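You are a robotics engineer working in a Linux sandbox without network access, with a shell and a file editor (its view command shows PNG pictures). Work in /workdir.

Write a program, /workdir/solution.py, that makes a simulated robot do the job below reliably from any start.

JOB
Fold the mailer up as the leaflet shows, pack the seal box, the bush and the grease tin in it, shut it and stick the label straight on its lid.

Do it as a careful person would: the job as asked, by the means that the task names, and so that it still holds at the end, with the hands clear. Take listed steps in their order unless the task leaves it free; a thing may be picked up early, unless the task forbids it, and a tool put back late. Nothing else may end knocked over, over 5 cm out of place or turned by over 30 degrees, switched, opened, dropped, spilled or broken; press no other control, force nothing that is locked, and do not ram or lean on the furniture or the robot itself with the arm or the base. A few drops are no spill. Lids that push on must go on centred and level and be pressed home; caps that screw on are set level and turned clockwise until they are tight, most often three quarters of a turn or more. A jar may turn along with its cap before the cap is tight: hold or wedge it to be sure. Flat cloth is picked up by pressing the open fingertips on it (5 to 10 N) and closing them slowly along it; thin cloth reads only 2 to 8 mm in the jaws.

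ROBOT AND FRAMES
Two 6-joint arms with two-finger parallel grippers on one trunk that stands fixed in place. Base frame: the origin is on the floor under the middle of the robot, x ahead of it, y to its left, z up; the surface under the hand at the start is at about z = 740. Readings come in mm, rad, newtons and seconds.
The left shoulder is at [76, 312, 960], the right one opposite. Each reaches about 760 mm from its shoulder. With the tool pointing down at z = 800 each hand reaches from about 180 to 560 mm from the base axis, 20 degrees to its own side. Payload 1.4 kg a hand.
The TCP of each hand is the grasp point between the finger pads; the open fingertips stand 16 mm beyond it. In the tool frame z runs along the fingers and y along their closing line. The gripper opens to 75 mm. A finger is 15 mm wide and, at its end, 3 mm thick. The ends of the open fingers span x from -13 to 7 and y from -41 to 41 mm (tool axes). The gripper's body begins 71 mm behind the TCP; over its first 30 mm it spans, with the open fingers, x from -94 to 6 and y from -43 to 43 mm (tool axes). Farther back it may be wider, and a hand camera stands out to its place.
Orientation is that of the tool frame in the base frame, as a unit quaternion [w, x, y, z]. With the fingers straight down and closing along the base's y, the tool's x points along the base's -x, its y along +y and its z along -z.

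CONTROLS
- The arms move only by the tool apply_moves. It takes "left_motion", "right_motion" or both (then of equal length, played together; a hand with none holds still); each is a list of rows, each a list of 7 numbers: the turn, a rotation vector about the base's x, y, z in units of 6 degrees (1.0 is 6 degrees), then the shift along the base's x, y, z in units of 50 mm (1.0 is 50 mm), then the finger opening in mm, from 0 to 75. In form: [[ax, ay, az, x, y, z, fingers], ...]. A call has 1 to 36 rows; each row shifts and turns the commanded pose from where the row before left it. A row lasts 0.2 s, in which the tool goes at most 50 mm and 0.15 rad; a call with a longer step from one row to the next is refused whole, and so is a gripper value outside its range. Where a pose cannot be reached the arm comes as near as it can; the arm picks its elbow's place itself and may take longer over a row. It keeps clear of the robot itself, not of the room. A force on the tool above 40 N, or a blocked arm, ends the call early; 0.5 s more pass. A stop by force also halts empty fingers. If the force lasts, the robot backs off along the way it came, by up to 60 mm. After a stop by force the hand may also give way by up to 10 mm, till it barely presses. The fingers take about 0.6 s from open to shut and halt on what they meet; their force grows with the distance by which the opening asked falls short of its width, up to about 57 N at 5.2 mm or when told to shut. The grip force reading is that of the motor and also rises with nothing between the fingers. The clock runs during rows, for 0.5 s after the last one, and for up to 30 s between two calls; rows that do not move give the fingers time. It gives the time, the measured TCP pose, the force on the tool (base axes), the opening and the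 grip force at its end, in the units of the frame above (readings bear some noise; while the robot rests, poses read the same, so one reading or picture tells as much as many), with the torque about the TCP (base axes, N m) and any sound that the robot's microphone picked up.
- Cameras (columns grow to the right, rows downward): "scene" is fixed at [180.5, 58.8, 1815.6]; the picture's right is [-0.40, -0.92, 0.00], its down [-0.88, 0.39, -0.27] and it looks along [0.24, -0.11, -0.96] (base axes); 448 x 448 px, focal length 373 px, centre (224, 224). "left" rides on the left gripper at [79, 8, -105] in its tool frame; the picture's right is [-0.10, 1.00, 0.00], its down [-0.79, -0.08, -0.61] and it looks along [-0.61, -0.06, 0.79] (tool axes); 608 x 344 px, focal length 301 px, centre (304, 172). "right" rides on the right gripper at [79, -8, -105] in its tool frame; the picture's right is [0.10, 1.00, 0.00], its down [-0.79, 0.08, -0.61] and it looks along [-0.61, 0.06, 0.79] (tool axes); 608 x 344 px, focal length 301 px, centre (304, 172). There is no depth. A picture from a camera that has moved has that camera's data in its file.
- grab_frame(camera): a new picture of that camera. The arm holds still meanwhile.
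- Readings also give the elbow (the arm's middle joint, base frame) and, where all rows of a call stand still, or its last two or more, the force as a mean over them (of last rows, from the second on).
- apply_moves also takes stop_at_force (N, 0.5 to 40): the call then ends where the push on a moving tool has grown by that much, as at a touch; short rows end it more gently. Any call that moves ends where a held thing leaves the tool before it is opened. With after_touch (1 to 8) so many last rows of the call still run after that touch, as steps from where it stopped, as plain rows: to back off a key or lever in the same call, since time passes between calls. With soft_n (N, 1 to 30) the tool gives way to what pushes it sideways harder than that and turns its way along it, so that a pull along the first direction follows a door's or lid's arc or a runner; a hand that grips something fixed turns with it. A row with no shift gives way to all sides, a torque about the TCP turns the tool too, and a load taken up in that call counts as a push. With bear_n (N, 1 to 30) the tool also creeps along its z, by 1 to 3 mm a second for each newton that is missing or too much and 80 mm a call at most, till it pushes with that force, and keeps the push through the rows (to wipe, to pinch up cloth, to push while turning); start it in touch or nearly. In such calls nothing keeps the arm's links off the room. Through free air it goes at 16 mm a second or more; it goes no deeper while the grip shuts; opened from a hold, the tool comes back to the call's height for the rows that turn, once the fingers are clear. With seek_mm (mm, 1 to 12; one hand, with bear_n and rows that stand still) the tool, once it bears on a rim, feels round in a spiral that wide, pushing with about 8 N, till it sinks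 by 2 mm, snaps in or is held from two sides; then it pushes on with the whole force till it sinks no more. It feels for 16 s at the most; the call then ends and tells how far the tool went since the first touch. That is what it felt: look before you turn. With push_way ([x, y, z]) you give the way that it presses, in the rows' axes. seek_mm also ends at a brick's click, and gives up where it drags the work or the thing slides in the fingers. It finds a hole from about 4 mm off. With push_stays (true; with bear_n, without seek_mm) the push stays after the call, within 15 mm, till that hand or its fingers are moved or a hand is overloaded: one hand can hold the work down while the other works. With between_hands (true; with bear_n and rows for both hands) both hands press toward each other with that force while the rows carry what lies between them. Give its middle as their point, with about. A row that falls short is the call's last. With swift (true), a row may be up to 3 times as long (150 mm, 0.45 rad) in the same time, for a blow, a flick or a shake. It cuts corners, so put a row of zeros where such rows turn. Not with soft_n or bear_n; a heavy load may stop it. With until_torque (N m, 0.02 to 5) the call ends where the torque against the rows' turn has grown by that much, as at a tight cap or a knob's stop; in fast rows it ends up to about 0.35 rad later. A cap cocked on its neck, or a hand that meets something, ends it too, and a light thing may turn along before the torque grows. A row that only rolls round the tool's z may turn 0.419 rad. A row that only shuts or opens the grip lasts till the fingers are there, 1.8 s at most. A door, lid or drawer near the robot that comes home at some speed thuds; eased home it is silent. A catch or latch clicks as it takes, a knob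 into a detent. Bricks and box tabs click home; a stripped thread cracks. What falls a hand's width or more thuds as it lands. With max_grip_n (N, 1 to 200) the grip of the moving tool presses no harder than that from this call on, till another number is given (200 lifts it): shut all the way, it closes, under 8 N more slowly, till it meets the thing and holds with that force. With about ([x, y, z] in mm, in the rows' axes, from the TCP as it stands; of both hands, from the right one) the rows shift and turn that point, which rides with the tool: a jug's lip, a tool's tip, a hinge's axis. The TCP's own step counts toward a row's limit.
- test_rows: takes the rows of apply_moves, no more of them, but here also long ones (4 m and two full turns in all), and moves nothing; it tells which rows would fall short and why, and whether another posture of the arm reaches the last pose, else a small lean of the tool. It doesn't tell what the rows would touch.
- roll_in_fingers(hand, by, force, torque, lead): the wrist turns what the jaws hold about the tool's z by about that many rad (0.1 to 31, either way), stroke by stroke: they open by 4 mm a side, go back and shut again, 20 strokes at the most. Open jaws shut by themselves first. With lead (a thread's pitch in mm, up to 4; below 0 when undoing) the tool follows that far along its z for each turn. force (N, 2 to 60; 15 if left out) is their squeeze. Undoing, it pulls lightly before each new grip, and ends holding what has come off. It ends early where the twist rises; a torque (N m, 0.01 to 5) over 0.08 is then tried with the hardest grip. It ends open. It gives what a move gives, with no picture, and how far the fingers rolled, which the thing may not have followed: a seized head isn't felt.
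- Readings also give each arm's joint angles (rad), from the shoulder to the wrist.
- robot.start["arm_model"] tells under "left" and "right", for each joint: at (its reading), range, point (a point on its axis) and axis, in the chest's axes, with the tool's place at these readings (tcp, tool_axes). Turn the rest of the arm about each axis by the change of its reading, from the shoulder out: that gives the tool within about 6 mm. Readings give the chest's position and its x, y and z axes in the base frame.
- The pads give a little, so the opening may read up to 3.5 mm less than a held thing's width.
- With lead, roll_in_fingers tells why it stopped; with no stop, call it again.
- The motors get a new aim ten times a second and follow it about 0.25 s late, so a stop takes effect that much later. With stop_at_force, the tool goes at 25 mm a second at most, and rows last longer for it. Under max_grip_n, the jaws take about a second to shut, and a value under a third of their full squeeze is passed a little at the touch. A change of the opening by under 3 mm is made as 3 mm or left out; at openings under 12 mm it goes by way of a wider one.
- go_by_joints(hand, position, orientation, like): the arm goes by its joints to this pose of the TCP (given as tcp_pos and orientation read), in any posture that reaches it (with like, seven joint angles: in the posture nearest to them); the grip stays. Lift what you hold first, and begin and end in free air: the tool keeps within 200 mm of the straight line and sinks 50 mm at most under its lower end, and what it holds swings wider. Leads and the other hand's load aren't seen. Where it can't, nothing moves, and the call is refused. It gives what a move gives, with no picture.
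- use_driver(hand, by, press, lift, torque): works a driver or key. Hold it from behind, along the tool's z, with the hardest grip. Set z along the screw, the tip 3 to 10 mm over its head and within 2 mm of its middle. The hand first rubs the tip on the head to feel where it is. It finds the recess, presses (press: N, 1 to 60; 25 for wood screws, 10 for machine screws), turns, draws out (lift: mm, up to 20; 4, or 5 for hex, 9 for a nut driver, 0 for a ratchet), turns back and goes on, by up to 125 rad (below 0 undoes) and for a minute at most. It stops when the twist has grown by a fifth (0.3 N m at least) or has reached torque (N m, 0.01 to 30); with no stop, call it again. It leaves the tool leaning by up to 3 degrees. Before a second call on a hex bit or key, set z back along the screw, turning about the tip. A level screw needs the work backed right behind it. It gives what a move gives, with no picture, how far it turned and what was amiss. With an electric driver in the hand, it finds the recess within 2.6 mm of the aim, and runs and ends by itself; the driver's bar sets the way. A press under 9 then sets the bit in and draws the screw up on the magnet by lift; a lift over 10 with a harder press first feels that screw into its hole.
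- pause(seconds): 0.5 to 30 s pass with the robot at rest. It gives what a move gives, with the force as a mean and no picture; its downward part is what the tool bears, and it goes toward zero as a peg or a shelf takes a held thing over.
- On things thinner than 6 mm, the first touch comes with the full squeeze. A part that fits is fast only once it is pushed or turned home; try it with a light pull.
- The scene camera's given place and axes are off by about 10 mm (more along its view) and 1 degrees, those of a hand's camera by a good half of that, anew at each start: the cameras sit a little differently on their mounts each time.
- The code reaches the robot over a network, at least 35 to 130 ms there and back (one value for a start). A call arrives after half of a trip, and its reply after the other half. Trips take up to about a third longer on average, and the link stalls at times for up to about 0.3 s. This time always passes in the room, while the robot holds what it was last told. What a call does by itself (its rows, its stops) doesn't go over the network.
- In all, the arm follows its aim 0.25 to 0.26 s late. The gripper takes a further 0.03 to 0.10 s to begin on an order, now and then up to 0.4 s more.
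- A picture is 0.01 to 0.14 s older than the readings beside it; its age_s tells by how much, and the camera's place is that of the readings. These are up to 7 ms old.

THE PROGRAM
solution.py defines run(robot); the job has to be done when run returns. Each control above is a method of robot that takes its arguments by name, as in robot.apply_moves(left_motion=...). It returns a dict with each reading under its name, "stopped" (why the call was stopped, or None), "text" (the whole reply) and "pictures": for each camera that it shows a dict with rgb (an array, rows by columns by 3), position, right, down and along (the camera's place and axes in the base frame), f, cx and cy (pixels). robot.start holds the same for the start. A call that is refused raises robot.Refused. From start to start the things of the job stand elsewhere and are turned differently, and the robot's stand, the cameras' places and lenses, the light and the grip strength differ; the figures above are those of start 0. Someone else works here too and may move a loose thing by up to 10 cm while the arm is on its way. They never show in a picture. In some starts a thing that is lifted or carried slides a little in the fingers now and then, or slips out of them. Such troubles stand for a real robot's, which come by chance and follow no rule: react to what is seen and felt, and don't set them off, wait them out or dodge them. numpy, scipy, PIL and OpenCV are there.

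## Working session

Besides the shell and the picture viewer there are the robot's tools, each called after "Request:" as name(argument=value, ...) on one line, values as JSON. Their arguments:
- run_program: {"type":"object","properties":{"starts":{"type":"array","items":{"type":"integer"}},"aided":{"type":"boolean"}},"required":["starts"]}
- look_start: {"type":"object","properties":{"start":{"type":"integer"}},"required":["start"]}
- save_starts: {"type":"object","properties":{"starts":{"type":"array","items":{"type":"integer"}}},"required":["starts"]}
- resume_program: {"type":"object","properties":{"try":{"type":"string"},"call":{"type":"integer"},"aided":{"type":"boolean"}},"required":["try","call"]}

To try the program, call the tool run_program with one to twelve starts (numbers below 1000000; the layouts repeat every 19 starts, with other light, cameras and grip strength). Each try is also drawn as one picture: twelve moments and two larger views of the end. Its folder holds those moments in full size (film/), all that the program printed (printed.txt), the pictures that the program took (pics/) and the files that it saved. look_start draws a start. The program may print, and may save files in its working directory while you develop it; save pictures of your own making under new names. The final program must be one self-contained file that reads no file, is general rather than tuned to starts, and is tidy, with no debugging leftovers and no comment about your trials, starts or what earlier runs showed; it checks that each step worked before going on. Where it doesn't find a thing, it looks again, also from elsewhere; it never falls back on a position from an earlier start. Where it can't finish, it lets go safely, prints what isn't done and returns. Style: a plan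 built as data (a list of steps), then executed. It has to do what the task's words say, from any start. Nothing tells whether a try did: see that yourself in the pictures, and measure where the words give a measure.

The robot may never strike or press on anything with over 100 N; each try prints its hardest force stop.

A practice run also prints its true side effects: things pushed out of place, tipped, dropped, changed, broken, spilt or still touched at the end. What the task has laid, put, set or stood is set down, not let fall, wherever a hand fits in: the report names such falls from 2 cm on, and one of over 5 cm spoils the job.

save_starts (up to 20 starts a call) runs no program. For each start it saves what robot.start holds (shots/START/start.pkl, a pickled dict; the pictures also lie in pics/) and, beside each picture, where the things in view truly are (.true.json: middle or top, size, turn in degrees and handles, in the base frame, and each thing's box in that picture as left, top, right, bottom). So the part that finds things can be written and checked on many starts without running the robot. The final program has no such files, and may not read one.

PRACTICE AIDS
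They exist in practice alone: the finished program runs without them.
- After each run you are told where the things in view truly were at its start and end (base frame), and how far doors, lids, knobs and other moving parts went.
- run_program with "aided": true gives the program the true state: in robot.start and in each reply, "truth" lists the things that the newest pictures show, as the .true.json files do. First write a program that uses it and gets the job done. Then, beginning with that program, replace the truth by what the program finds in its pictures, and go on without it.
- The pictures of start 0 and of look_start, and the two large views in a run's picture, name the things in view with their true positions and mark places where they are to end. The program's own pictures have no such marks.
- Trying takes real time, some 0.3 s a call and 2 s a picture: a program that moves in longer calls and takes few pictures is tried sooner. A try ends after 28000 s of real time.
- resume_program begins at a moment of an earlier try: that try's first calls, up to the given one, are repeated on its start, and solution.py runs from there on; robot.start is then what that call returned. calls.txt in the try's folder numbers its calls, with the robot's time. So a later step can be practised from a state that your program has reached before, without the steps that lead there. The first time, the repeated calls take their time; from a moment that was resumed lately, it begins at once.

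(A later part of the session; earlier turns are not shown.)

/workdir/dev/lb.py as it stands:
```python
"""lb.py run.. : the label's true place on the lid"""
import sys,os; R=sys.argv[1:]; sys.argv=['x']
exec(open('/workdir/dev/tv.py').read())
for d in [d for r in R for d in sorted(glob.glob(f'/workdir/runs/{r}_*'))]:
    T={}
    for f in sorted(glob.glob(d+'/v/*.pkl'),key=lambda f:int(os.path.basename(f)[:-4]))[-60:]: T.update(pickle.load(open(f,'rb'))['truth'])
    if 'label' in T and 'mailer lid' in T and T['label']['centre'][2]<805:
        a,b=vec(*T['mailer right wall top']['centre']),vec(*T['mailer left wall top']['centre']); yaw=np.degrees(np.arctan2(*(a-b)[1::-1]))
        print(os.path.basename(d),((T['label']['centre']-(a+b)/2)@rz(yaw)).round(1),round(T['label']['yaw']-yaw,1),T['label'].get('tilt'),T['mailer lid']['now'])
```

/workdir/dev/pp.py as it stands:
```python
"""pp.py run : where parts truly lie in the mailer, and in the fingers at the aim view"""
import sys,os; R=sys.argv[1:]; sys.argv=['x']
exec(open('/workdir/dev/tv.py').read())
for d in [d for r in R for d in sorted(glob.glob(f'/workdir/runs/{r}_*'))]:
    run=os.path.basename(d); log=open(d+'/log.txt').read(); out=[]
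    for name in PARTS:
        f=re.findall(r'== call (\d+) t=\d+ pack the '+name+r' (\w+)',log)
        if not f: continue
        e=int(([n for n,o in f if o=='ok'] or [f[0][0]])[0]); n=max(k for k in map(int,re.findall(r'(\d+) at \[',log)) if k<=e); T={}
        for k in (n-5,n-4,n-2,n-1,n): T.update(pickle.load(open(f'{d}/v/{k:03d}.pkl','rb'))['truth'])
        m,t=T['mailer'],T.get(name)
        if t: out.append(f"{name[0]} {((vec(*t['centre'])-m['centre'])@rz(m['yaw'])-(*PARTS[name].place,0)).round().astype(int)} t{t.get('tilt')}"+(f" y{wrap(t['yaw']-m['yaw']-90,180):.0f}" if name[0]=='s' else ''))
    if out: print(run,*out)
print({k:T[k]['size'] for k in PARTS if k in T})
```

```bash
cd /workdir; tail -30 runs/107_start60/log.txt | cut -c1-220; echo ----; tail -30 runs/107_start60/printed.txt | cut -c1-220
```

```text
   raised in ['calibrate:1281', 'calibrate:2666', 'look_round:2434', 'run:2479', 'run:2674', 'run:2584']
look round: the right camera does not see the blank's outline
    postures = np.array([arm.joints_for(way.tip, way.axes) for way in poses]) * (1, 1, 1, 1.5, 1.5, 0.7)                ~~~~~~~~~~~~~~~~~~~~~~~~~~~~~~~~~~~~~~~~~~~~~~~~~~~~~~~~~~~~~~~^~~~~~~~~~~~~~~~~~~~~~~~~~ ValueError
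----
```

```bash
cd /workdir; python3 dev/pp.py 107 2>&1 | cut -c1-200 | head -40; python3 dev/lb.py 107 2>&1 | cut -c1-200 | head -20; wc -l dev/src/*.py
```

```text
107_start57 s [-2  5 10] t0 y-2 g [ 3  5 11] t0 b [-1  4 11] t0
107_start59 s [-1  6 10] t0 y-2 g [ 2  4 11] t0 b [-2  5 11] t0
107_start62 s [ 0  3 10] t0 y-1 g [ 2  9 11] t0 b [ 0  5 11] t0
107_start63 s [-3  5 10] t0 y-2 g [ 3  4 11] t0 b [-1  3 11] t0
107_start64 s [-2  4 10] t0 y-1 g [ 4  4 11] t0 b [-1  5 11] t0
107_start65 s [-3 -1 10] t0 y0 g [ 4  2 11] t0 b [-3  7 11] t0
107_start68 s [-3  9 10] t0 y1 g [ 3  6 11] t0 b [-1  6 11] t0
107_start69 s [-2  1 10] t0 y-2 g [ 3  3 11] t0 b [-2 -4 11] t0
107_start70 s [-3  4 10] t0 y-2 g [ 2  6 11] t0 b [-1  5 11] t0
107_start75 s [-2  4 10] t0 y-2 g [ 4  3 11] t0 b [-2  5 11] t0
107_start77 s [-2  4 10] t0 y0 g [ 3  8 11] t0 b [ 0  3 11] t0
{'seal box': [70.0, 46.0, 17.0], 'grease tin': [47.0, 47.0, 18.0], 'bush': [34.0, 34.0, 18.0]}
107_start57 [10.2  5.   0. ] 2.2 3 91.5
107_start59 [19.4  3.7 -1. ] -1.2 2 91.2
107_start62 [16.8  3.7  1. ] -2.5 0 89.1
107_start63 [16.6  0.6 -1. ] -1.6 3 91.5
107_start64 [20.2  3.9 -1. ] -0.8 2 91.5
107_start65 [14.5  4.7 -1. ] -1.9 3 91.5
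107_start68 [15.8 -1.5 -1. ] -1.2 3 91.5
107_start69 [23.   1.3  3. ] -2.2 1 88.1
107_start70 [16.4  3.5 -1. ] -0.8 2 91.5
107_start75 [20.6  3.2 -1. ] -1.2 2 91.5
107_start77 [23.3  0.7 -1. ] -2.2 2 91.5
   336 dev/src/1_arm.py
   419 dev/src/2_see.py
   182 dev/src/2_things.py
   371 dev/src/3_cell.py
   341 dev/src/4_fold.py
   163 dev/src/5_lid.py
   167 dev/src/6_pack.py
   158 dev/src/7_label.py
   215 dev/src/8_place.py
   135 dev/src/9_plan.py
  2487 total
```

```bash
cd /workdir; cat dev/src/3_cell.py
```

```text
# ---------------------------------------------------------------- the robot and what it knows

class Side:
    """Turns poses given for the mailer's right side into waypoints for its right or left side."""

    def __init__(self, mailer, sign):
        self.origin, self.sign = mailer.origin, sign
        self.turn = mailer.axes * (sign, 1, 1)
        self.folds = {name.replace(NAME[sign] + " ", ""): angle for name, angle in mailer.folds.items()}

    def spot(self, panel, u, v, folds=()):
        """Where a point of the blank is with these creases changed, and the way that its inner face looks."""
        folds = {**self.folds, **dict(folds)}
        axes, shifts = Mailer((0, 0, 0), {name: folds.get(name.replace("right ", ""), 0) for name in PANELS}).frames()
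        number = list(PANELS).index(panel if panel in PANELS else "right " + panel)
        return axes[number] @ vec(u, v, 0) + shifts[number] - UP * TABLE, axes[number][:, 2]

    def way(self, point, axes, grip, finger=0, force=(0, 0, 0), pace=40):
        """Puts the end of a pad (finger +1 or -1, by the tool's y) or the middle (0) at `point`, pushing there."""
        offset = self.turn @ axes[:, 1] * finger * grip / 2
        force = self.turn @ vec(*force)
        return Way(self.origin + self.turn @ vec(*point) - offset, self.turn @ axes * (1, self.sign, 1),
                   grip, np.r_[force, np.cross(offset / 1000, force)], pace)

    def pushing(self, way, *force):
        return way._replace(load=np.r_[self.turn @ vec(*force), 0, 0, 0], pace=6)

    def shifted(self, way, *shift, pace=30):
        return way._replace(tip=way.tip + self.turn @ vec(*shift), load=np.zeros(6), pace=pace)


def raised(way, height, pace=40):
    return way._replace(tip=way.tip + UP * height, load=np.zeros(6), pace=pace)


def parked(side):
    return Way(vec(290, -380 * side, 930), attitude(180), 0)


class Cell:
    """The robot, its arms, and the latest knowledge of the mailer and the table."""

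    def __init__(self, robot):
        self.robot = robot
        self.arms = {side: Arm(side, robot.start) for side in NAME}
        self.mailer = Mailer((340, 0, -90))
        self.table = self.label = self.held_part = self.held_label = None
        self.parts, self.needs, self.keep_clear = {}, {}, np.zeros((0, 3))
        self.clicked, self.views, self.failures = False, [], []

    def side(self, sign):
        return Side(self.mailer, sign)

    def room(self, side, *ways):
        """How freely a hand takes all these poses, within its arm's reach and off what stands on the table."""
        return min(min(self.arms[side].room(way), self.table.gap(hand_points(way)) - 4) for way in ways)

    def move(self, paths, by_joints=False, free=False, still=0, grip_force=None):
        """Takes the hands along their waypoints together; `free` says that they end touching nothing."""
        samples = {side: self.arms[side].sample(ways, by_joints) for side, ways in paths.items()}
        count = max(map(len, samples.values())) + still
        for side, path in samples.items():
            if min(joint_margin(joints) for joints, _, _ in path) < 0:
                raise Trouble(f"the {NAME[side]} hand cannot reach there")
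            path += path[-1:] * (count - len(path))
        options = {"max_grip_n": grip_force} if grip_force else {}
        done = 0
        while done < count:
            done += self.play({side: path[done:done + 36] for side, path in samples.items()}, options)
        for side, ways in paths.items():
            self.arms[side].goal = ways[-1]
            if free:
                self.arms[side].trim()

    def travel(self, goals, still=0):
        """Takes the hands to poses in free air, over or round what is in their way; in turn if they would meet."""
        routes = {side: route(self, side, goals) if self.table else [goals[side]] for side in goals}
        if len(goals) > 1:
            right, left = ([Way(*arm.pose(joints), grip) for joints, grip, _ in arm.sample(routes[side], True)]
                           for side, arm in self.arms.items())
            gaps = [self.arms_gap({RIGHT: a, LEFT: b}) for a, b in zip(right, left)]
            if min(gaps) < min(25, gaps[0], gaps[-1]):
                for side in LEFT, RIGHT:
                    self.travel({side: goals[side]}, still)
                return
        self.move(routes, True, True, still)

    def arms_gap(self, ways):
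        """How far the arms are apart, up to 50 mm, with the hands at these poses or else where they are."""
        right, left = (ways.get(side, self.arms[side].goal) for side in (RIGHT, LEFT))
        points = self.arms[LEFT].body(left)
        return min(hand_gap(right, points), self.arms[RIGHT].link_gap(right, points))

    def play(self, paths, options):
        """Plays samples and tells how many were done.

        Card that slips from between the fingers only delays them, and a hand that presses too hard presses anew with less.
        """
        fault = self.send({NAME[side] + "_motion": [self.arms[side].row(*row) for row in path]
                           for side, path in paths.items()}, options)
        if not fault:
            return 36
        stop = re.search(r"row (\d+) \((\w+) hand\).*(left the tool|passed its limit)", fault)
        if not stop:
            for side in NAME if "blocked" in fault else paths:
                self.arms[side].restart()
            raise Trouble(fault)
        self.press_anew({side: path[:int(stop[1])][-1] for side, path in paths.items()}, "limit" in fault and stop[2], fault)
        return int(stop[1])

    def press_anew(self, samples, overloaded, fault):
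        """After a stop has made both hands go slack: winds them up again, one that was overloaded less."""
        goals = {side: arm.goal for side, arm in self.arms.items()}
        samples = {side: samples.get(side, (arm.aim, arm.goal.grip, arm.load)) for side, arm in self.arms.items()}
        self.take(self.robot.pause(seconds=0.8))
        for side, arm in self.arms.items():
            arm.restart()
            if arm.name == overloaded:
                arm.most_force = 0.8 * min(arm.most_force, norm(samples[side][2][:3]))
        if min(arm.most_force for arm in self.arms.values()) < 7:
            raise Trouble(fault)
        self.play({side: [(joints, grip, load * share) for share in np.linspace(0, 1, 8)]
                   for side, (joints, grip, load) in samples.items()}, {})
        for side, arm in self.arms.items():
            arm.goal = goals[side]

    def send(self, motions, options):
        """Gives the robot these rows. Returns what went wrong, if anything did."""
        try:
            reply = self.robot.apply_moves(**motions, **options)
            fault = reply["stopped"] or ("out of reach" in reply["text"] and "an arm fell short")
        except self.robot.Refused as refusal:
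            reply, fault = self.robot.pause(seconds=0.5), str(refusal)
        self.take(reply)
        return fault

    def take(self, reply):
        self.clicked |= "click" in reply["text"]
        for arm in self.arms.values():
            arm.read(reply)

    def hands(self):
        return [part @ axes.T + tip for arm in self.arms.values()
                for tip, axes in [arm.pose()] for part in hand_parts(arm.width)]

    def view(self, side):
        arm = self.arms[side]
        picture = self.robot.grab_frame(camera=arm.name)["pictures"][arm.name]
        place, axes = arm.camera(arm.joints, arm.gravity(arm.joints), arm.errors)
        view = View(picture, place, axes, [part for part in self.hands() if norm(part.mean(0) - place) > 40] + [TRUNK])
        view.side, view.joints, view.torques = side, arm.joints, arm.gravity(arm.joints)
        return view

    def scene_view(self):
        picture = self.robot.grab_frame(camera="scene")["pictures"]["scene"]
        axes = np.c_[picture["right"], picture["down"], picture["along"]]
        return View(picture, vec(*picture["position"]), axes, self.hands() + [TRUNK])

    def home(self):
        """Takes the hands to where their cameras overlook the mailer from its front corners."""
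        frame = Mailer(self.mailer.place.clip((340, -120, -105), (460, 120, -75)))
        self.travel({side: Side(frame, side).way((150, -85, 215), attitude(-35, 20), 75 * (not self.holds(side)))
                     for side in NAME})
        for arm in self.arms.values():
            arm.most_force = 30

    def abreast(self, side):
        """The pose from which a hand's camera overlooks the mailer from its side."""
        ways = [self.side(side).way((165, v, 180), attitude(head, 28), 75 * (not self.holds(side)))
                for v in (0, -25, 30, -50, 60, -85, 90) for head in (-10, 15, -30)]
        return max(ways, key=lambda way: min(self.arms[side].room(way), 15))

    def holds(self, side):
        return bool(self.held_label and side == RIGHT or self.held_part and side == self.held_part[0])

    def look(self, creases=(), shift=0):
        """Finds the mailer anew. It may have been shifted by this much and its creases turned to these angles, or not."""
        self.home()
        views = [self.view(side) for side in NAME]
        self.travel({side: self.abreast(side) for side in NAME})
        views += [self.view(side) for side in NAME]
        old = self.mailer.folds
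        ranges = {name: (min(old[name], angle) - 15, max(old[name] + 6, angle + 15)) for name, angle in dict(creases).items()}
        guesses = [self.mailer.changed(shift, creases), self.mailer]
        guesses += [guess.changed(folds={"floor": guess.folds["back wall"]})
                    for guess in guesses if 3 < guess.folds["back wall"] < 25]
        mailer, share = track(guesses, views, ranges)
        if share < 0.75:
            wide = views + [self.scene_view()]
            mailer, share = track(guesses + [search_place(guess, wide, (120, 120, 30)) for guess in guesses], views, ranges)
        if share < 0.4:
            raise Trouble("the mailer is not to be made out")
        self.mailer, self.views = mailer.changed(folds={"floor": 0}), views

    def look_closely(self, side, creases=(), covers=()):
        """A view from where this hand is, and the mailer as it shows there beside these covering bodies."""
        view, fits = self.view(side), []
        for reaches in (8, 4, 3), (24, 12, 6, 3):
            trial = copy(view)
            trial.hidden = view.hidden | view.covered(covers)
            mailer = refine(self.mailer, [trial], creases, reaches)
            fits.append((*support(mailer, [trial]), trial.place, trial.axes, mailer))
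        found, sought, view.place, view.axes, mailer = max(fits, key=lambda fit: fit[0])
        if found < 0.5 * sought - 15:
            raise Trouble("the mailer is not where it was")
        return view, mailer

    def watch(self, folds, ranges=None):
        """The mailer as both cameras show it from where they are, with these creases near the guess or within ranges."""
        guess, views = self.mailer.changed(folds=folds), [self.view(side) for side in NAME]
        return track([guess], views, ranges)[0] if ranges else refine(guess, views, list(folds), (12, 6, 3))

    def aim(self, side, creases=()):
        """Looks from close by. Returns the mailer's side, shifted by what this hand is off by here."""
        view, seen = self.look_closely(side, creases)
        tip = self.arms[side].pose()[0]
        true_tip = view.place + view.axes @ view.read[1].T @ (tip - view.read[0])
        self.mailer = Mailer(self.mailer.place, seen.folds)
        frame = Side(seen, side)
        frame.origin = frame.origin + tip - true_tip
        return frame

    def grips(self, side, name):
        """Whether this part is in the fingers."""
        if abs(self.arms[side].width - PARTS[name].width) > 10:
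            self.held_part = None
        return bool(self.held_part)

    def park(self, *sides):
        self.travel({side: parked(side) for side in sides})


def route(cell, side, goals):
    """The waypoints by which an arm gets to its goal soonest while it keeps off everything."""
    arm, start, end = cell.arms[side], cell.arms[side].goal, goals[side]
    points = np.r_[obstacles(cell), cell.arms[-side].body(goals.get(-side, cell.arms[-side].goal))]
    frame = cell.side(side)
    held, narrowest = (70 if cell.held_label else 30, arm.width) if cell.holds(side) else (0, 0)

    def clearances(joints, grip):
        """The gaps of the hand, of what it holds and of the arm to the loose things, the fixed ones and the robot."""
        way, links = Way(*arm.pose(joints), max(grip, narrowest)), arm.links(joints)
        cloud, (tcp, axes) = hand_points(way), arm.chain(joints)[:2]
        return np.r_[hand_gap(way, points), cell.table.gap(cloud), cloud[:, 2].min() - TABLE,
                     vec(norm(way.tip - points).min(), cell.table.gap(way.tip[None]), way.tip[2] - TABLE) - held,
                     vec(norm(links[:, None] - points).min(), cell.table.gap(links)) - LINK_RADIUS + 8,
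                     4 * trunk_gap(hand_points(Way(tcp + axes @ TIP, axes, 75))), 2 * (trunk_gap(links) - LINK_OFF_TRUNK)]

    def risk(a, b):
        """What a leg lacks in clearance. Near the start and the goal, the gaps may be as small as they are there."""
        count = 2 + int(np.abs(joints[a] - joints[b]) @ (20, 20, 20, 12, 10, 6) * 0.7)
        gaps = vec(*(clearances(joints[a] + (joints[b] - joints[a]) * k, stops[a].grip + (stops[b].grip - stops[a].grip) * k)
                     for k in np.linspace(0, 1, count + 1)))
        growth = 3 * np.arange(count + 1)[:, None]
        wanted = np.minimum(gaps[0] + growth if a == 0 else 24, gaps[-1] + growth[::-1] if b == 1 else 24)
        return ((wanted.clip(max=24) - 2 - gaps).clip(0).max(1) ** 2).sum() / 40

    detours = [frame.way(point, attitude(head, 25), 0) for point, head in (((215, -35, 135), -90), ((190, -90, 240), -35))]
    for way in start, end:
        detours += [raised(way, 60), raised(way, 150), withdrawn(way, 70), frame.shifted(way, 80, -20, 30), frame.shifted(way, 0, -60, 30)]
    stops = [start, end] + [way._replace(grip=min(start.grip, end.grip), pace=end.pace) for way in detours if arm.room(way) > 4]
    joints = np.array([arm.aim] + [arm.joints_for(way.tip, way.axes) for way in stops[1:]])
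    costs, judged = norm(joints[:, None] - joints) + 0.1, set()
    while True:
        before, legs = shortest_path(costs, indices=0, return_predecessors=True)[1], [(1, 1)]
        while legs[0][0]:
            legs.insert(0, (before[legs[0][0]], legs[0][0]))
        unjudged = set(legs[:-1]) - judged
        if not unjudged:
            return [stops[b] for _, b in legs[:-1]]
        for leg in unjudged:
            costs[leg] += risk(*leg)
        judged |= unjudged


# ---------------------------------------------------------------- calibration

def calibration_poses(arm, mailer, count, variant):
    """Poses, as unlike each other as can be, from which the hand's camera sees the blank."""
    random, poses = np.random.default_rng(variant), []
    for _ in range(4000):
        axes = attitude(random.uniform(30, 330), random.uniform(-30, 25), random.uniform(-35, 35))
        sight = axes @ vec(-0.4, 0, 0.92)
        target = mailer.origin + mailer.axes @ vec(random.uniform(-50, 50), random.uniform(0, 80), 0)
        way = Way(target - sight * random.uniform(240, 380) + axes @ (TIP - arm.camera_place), axes, 75)
        points = hand_points(way)
        if (sight[2] < -0.75 and points[:, 2].min() > TABLE + 105 and 215 < points[:, 0].min()
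                and points[:, 0].max() < 560 and joint_margin(arm.joints_for(way.tip, axes)) > 0.15):
            poses.append(way)
        if len(poses) == 120:
            break
    postures = np.array([arm.joints_for(way.tip, way.axes) for way in poses]) * (1, 1, 1, 1.5, 1.5, 0.7)
    picks = [np.argmin(norm(postures - postures.mean(0)))]
    while len(picks) < count:
        picks.append(np.argmax(norm(postures[:, None] - postures[picks]).min(1)))
    return [poses[k] for k in picks[:1] + sorted(picks[1:], key=lambda k: postures[k, 5])]


def fit_errors(cell, sights, fingers):
    """Fits both arms' errors and the blank's place to the camera poses and fingertips seen so far."""
    arms, start = list(cell.arms.values()), cell.mailer

    def misfit(x):
        mailer, parts = start.changed(x[36:]), [x[36:] / (50, 50, 20)]
        for arm, errors in zip(arms, x[:36].reshape(2, 18)):
            parts.append((errors - ERROR_MEAN) / ERROR_SPREAD)
            for view, place, axes, weight in (sight for sight in sights if sight[0].side == arm.side):
                camera = arm.camera(view.joints, view.torques, errors)
                parts.append(weight @ np.r_[mailer.axes.T @ (camera[0] - mailer.origin) - place,
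                                            turn_of(mailer.axes.T @ camera[1] @ axes.T) * 3.5])
            if arm.side in fingers:
                points, found, across = fingers[arm.side]
                parts.append(((sights[0][0].project(points, *arm.mount(errors)) - found) * across).sum(1))
        return np.concatenate(parts)

    x = least_squares(misfit, np.r_[arms[0].errors, arms[1].errors, 0, 0, 0], loss="soft_l1", f_scale=2,
                      x_scale=np.r_[ERROR_SPREAD, ERROR_SPREAD, 3, 3, 1], max_nfev=8).x
    cell.mailer = start.changed(x[36:])
    for arm, errors in zip(arms, x[:36].reshape(2, 18)):
        arm.errors = errors
        arm.goal = Way(*arm.pose(arm.aim), arm.goal.grip)
    return np.sqrt(np.mean(misfit(x) ** 2))


def calibrate(cell, variant):
    """Learns each arm's errors from pictures of the flat blank and of the fingertips. Returns the pictures."""
    cell.park(RIGHT, LEFT)
    views = [cell.scene_view()] + survey(cell, (0, 20, -20)[variant])
    cell.mailer = search_place(Mailer((340, 0, -90)), views, (180, 260, 54))
    sights, fingers = [], {}
    for side, arm in cell.arms.items():
        own = []
        for way in calibration_poses(arm, cell.mailer, 8, variant):
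            cell.move({side: [way]}, True, True, still=1)
            view = cell.view(side)
            own.append(view)
            weight = locate_camera(cell.mailer, view)
            if weight is not None:
                back = cell.mailer.axes.T
                sights.append((view, back @ (view.place - cell.mailer.origin), back @ view.axes,
                               weight @ np.kron(np.eye(2), back.T)))
                fit_errors(cell, sights, fingers)
        if sum(view.side == side for view, *_ in sights) < 5:
            raise Trouble(f"the {arm.name} camera does not see the blank's outline")
        fingers[side] = locate_fingers(arm, own)
        misfit = fit_errors(cell, sights, fingers)
        cell.park(side)
        views += own
    if misfit > 2.5:
        raise Trouble("the pictures of the blank do not agree")
    for view in views[1:]:
        arm = cell.arms[view.side]
        view.place, view.axes = arm.camera(view.joints, view.torques, arm.errors)
    return views[1:]


def lookouts(side, turn=0):
    return [Way(vec(x, -y * side, z), attitude(180 + turn * side, lean), 0)
            for x, y, z, lean in ((250, 480, 920, -12), (250, 300, 900, -18), (330, 150, 930, 0), (400, 380, 940, 0))]


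def survey(cell, turn):
    """Pictures of the table to either side, near and far."""
    views = []
    for right, left in zip(lookouts(RIGHT, turn), lookouts(LEFT, turn)):
        cell.move({RIGHT: [right], LEFT: [left]}, True, True, still=1)
        views += [cell.view(side) for side in NAME]
    cell.park(RIGHT, LEFT)
    return views
```

```bash
cd /workdir; cat dev/src/9_plan.py; cat runs/107_start60/log.txt | cut -c1-250; ls runs/107_start60 runs/107_start60/pics runs/107_start60/v
```

```text
# ---------------------------------------------------------------- the plan

# A step: its action with the arguments for each way to do it, the angles at which it usually leaves the creases
# that it turns, the test that it has worked, and what to rehearse for it where that is not the action itself.
Step = namedtuple("Step", "title action ways creases check sketch", defaults=(None,))
EITHER, MOST_TRIES = (RIGHT, LEFT), 6


def fold(title, least, creases, action, sides, *arguments):
    """A step that has worked if the first of its creases is seen at `least` degrees or more."""
    return Step(title, action, [(side, *arguments) for side in sides], creases,
                lambda cell: cell.mailer.folds[next(iter(creases))] >= least)


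def ear_step(side, end):
    ear = f"{NAME[side]} {end} ear"
    return fold(f"fold the {ear} in", 78, {ear: 96, end + " wall": 66}, crease_ear, [side], end)


def wall_steps(side):
    outer, top, inner, wing = (f"{NAME[side]} {panel}" for panel in ("outer wall", "wall top", "inner wall", "lid wing"))
    return [fold(f"raise the {outer}", 35, {outer: 50, top: 8, inner: 1, wing: 0, "front wall": 72 if side == RIGHT else 88},
                 raise_side, [side]),
            Step(f"roll the {inner} in", roll_side, [(side,)], {**rolled_in(side), wing: 0, "front wall": 88, "back wall": 88},
                 lambda cell: cell.clicked and side in cell.mailer.walled)]


PLAN = [
    fold("bend the back wall up", 6, {"back wall": 12, "right back ear": 2, "left back ear": 2},
         bend_up, EITHER, *BACK_EDGE, 35),
    fold("lift the back wall", 32, {"back wall": 40, "right lid wing": 5, "left lid wing": 5}, lift_back_wall, EITHER[::-1]),
    fold("crease the back wall", 55, {"back wall": 78}, crease_back_wall, EITHER[::-1]),
    fold("bend the front wall up", 6, {"front wall": 11}, bend_up, EITHER, *FRONT_EDGE, 26),
    fold("bend the front wall further", 14, {"front wall": 17}, bend_up, EITHER, *FRONT_EDGE, 26),
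    fold("crease the front wall", 55, {"front wall": 78}, crease_front_wall, EITHER),
    *(ear_step(side, end) for side in EITHER for end in ("back", "front")),
    *wall_steps(RIGHT),
    *wall_steps(LEFT),
    *(Step(f"pack the {name}", pack, [(name,)], {}, partial(packed, name=name), put_in) for name in PARTS),
    *(fold(f"fold the {name} lid wing in", 80, {name + " lid wing": 90}, crease_wing, [side])
      for side, name in NAME.items()),
    fold("fold the tuck flap in", 60, {"tuck flap": 68, "lid": -14}, crease_tuck, EITHER),
    Step("shut the lid", shut_lid, [(RIGHT,), (LEFT,)], {"lid": 90, "tuck flap": 89}, lid_shut),
    Step("lay the label on the lid", bring_label, [()], {}, partial(labelled, most_shift=40, most_turn=20), sketch_label),
    Step("press the label on straight", smooth_label, [()], {}, partial(labelled, most_shift=15, most_turn=6)),
]


def back_off(cell):
    """Puts back a part that is held, lets go of the card, and draws the hands clear."""
    if cell.held_part:
        side, name, grasp = cell.held_part
        cell.travel({side: raised(grasp._replace(grip=0), 40)})
        set_down(cell, side, grasp, 30)
        cell.parts[name] = vec(*grasp.tip[:2], np.degrees(np.arctan2(grasp.axes[1, 0], grasp.axes[0, 0])))
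    for side, arm in cell.arms.items():
        loose = Way(*arm.pose(), 0 if cell.holds(side) else min(arm.width + 18, 75), pace=15)
        retreats = [loose._replace(tip=withdrawn(loose, back).tip + (ahead, -side * out, up)) for back, ahead, out, up
                    in ((45, 0, 0, 45), (20, 10, 0, 70), (0, 30, 0, 70), (0, 30, 0, 30), (0, 10, 50, 50))]
        if loose.tip[2] < TABLE + 190:
            for ways in [loose] * 4, [max(retreats, key=lambda way: min(arm.room(way), cell.arms_gap({side: way}) - 22, 8))]:
                with suppress(Trouble):
                    cell.move({side: ways}, grip_force=None if cell.holds(side) else 200)


@contextmanager
def recovering(cell, title):
    """Reports trouble within, and backs off from it."""
    try:
        yield
    except Trouble as trouble:
        print(f"{title}: {trouble}")
        back_off(cell)


def look_round(cell):
    """Calibrates the arms, finds the job's things and maps the table; from other poses again if that fails."""
    for variant in range(3):
        with recovering(cell, "look round"):
            views = calibrate(cell, variant)
            label, parts = spot_label(views), {name: spot_part(name, views) for name in PARTS}
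            for name, place in ("label", label), *parts.items():
                if place is None:
                    raise Trouble(f"the {name} is not to be seen")
            loose = np.concatenate([cell.mailer.surface(10)[:, :2]] + [part_rim(*part) for part in parts.items()])
            cell.label, cell.parts, cell.table = label, parts, Table(views, loose, label)
            return
    raise Trouble("the things of the job have not all been found")


def attempt(cell, steps):
    """Does the first of these steps and tells whether it has worked. If not, the way and place are noted."""
    step, arguments = steps[0], steps[0].ways[0]
    with recovering(cell, step.title):
        arguments = make_room(cell, steps)
        step.action(cell, *arguments)
    place = cell.mailer.place
    for _ in range(3):
        with recovering(cell, step.title):
            cell.look(step.creases)
            if step.check(cell):
                return True
            cell.failures.append((arguments, place))
            return False
    raise Trouble(f"it is not to be seen how the try to {step.title} went")


def carry_out(cell, plan, done):
    """Goes through the plan, adding to `done`. A step that fails is tried again, after those before it if need be."""
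    failures = defaultdict(list)
    while len(done) < len(plan):
        step = plan[len(done)]
        cell.failures = failures[step.title]
        if step.creases and step.check(cell) or attempt(cell, plan[len(done):]):
            done.append(step)
        elif len(cell.failures) == MOST_TRIES:
            raise Trouble(f"{MOST_TRIES} tries to {step.title} have failed")
        elif done and set(list(done[-1].creases)[:1]) & set(step.creases) and not done[-1].check(cell):
            done.pop()


def run(robot):
    cell, done = Cell(robot), []
    try:
        look_round(cell)
        rehearse(cell, PLAN)
        carry_out(cell, PLAN, done)
    except Trouble as trouble:
        print(f"Stopped: {trouble}. Not done: {'; '.join(step.title for step in PLAN[len(done):])}.")
        with suppress(Trouble):
            back_off(cell)
    with suppress(Trouble):
        cell.park(RIGHT, LEFT)
   raised in ['calibrate:1281', 'calibrate:2666', 'look_round:2434', 'run:2479', 'run:2674', 'run:2584']
look round: the right camera does not see the blank's outline
    postures = np.array([arm.joints_for(way.tip, way.axes) for way in poses]) * (1, 1, 1, 1.5, 1.5, 0.7)                ~~~~~~~~~~~~~~~~~~~~~~~~~~~~~~~~~~~~~~~~~~~~~~~~~~~~~~~~~~~~~~~^~~~~~~~~~~~~~~~~~~~~~~~~~ ValueError: operands could not be broadc
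runs/107_start60:
calls.txt
film
film.png
log.txt
pics
printed.txt
solution.py
trace.txt
v

runs/107_start60/pics:
000_left.json
000_left.png
000_right.json
000_right.png
000_scene.json
000_scene.png
002_scene.json
002_scene.png
004_right.json
004_right.png
005_left.json
005_left.png
007_right.json
007_right.png
008_left.json
008_left.png
011_right.json
011_right.png
012_left.json
012_left.png
014_right.json
014_right.png
015_left.json
015_left.png
019_right.json
019_right.png
022_right.json
022_right.png
025_right.json
025_right.png
027_right.json
027_right.png
029_right.json
029_right.png
031_right.json
031_right.png
034_right.json
034_right.png
036_right.json
036_right.png
041_scene.json
041_scene.png
043_right.json
043_right.png
044_left.json
044_left.png
046_right.json
046_right.png
047_left.json
047_left.png
050_right.json
050_right.png
051_left.json
051_left.png
053_right.json
053_right.png
054_left.json
054_left.png

runs/107_start60/v:
002.pkl
002_scene.png
004.pkl
004_right.png
005.pkl
005_left.png
007.pkl
007_right.png
008.pkl
008_left.png
010.pkl
010_right.png
011.pkl
011_left.png
013.pkl
013_right.png
014.pkl
014_left.png
017.pkl
017_right.png
019.pkl
019_right.png
021.pkl
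021_right.png
023.pkl
023_right.png
025.pkl
025_right.png
027.pkl
027_right.png
029.pkl
029_right.png
031.pkl
031_right.png
035.pkl
035_scene.png
037.pkl
037_right.png
038.pkl
038_left.png
040.pkl
040_right.png
041.pkl
041_left.png
043.pkl
043_right.png
044.pkl
044_left.png
046.pkl
046_right.png
047.pkl
047_left.png
```

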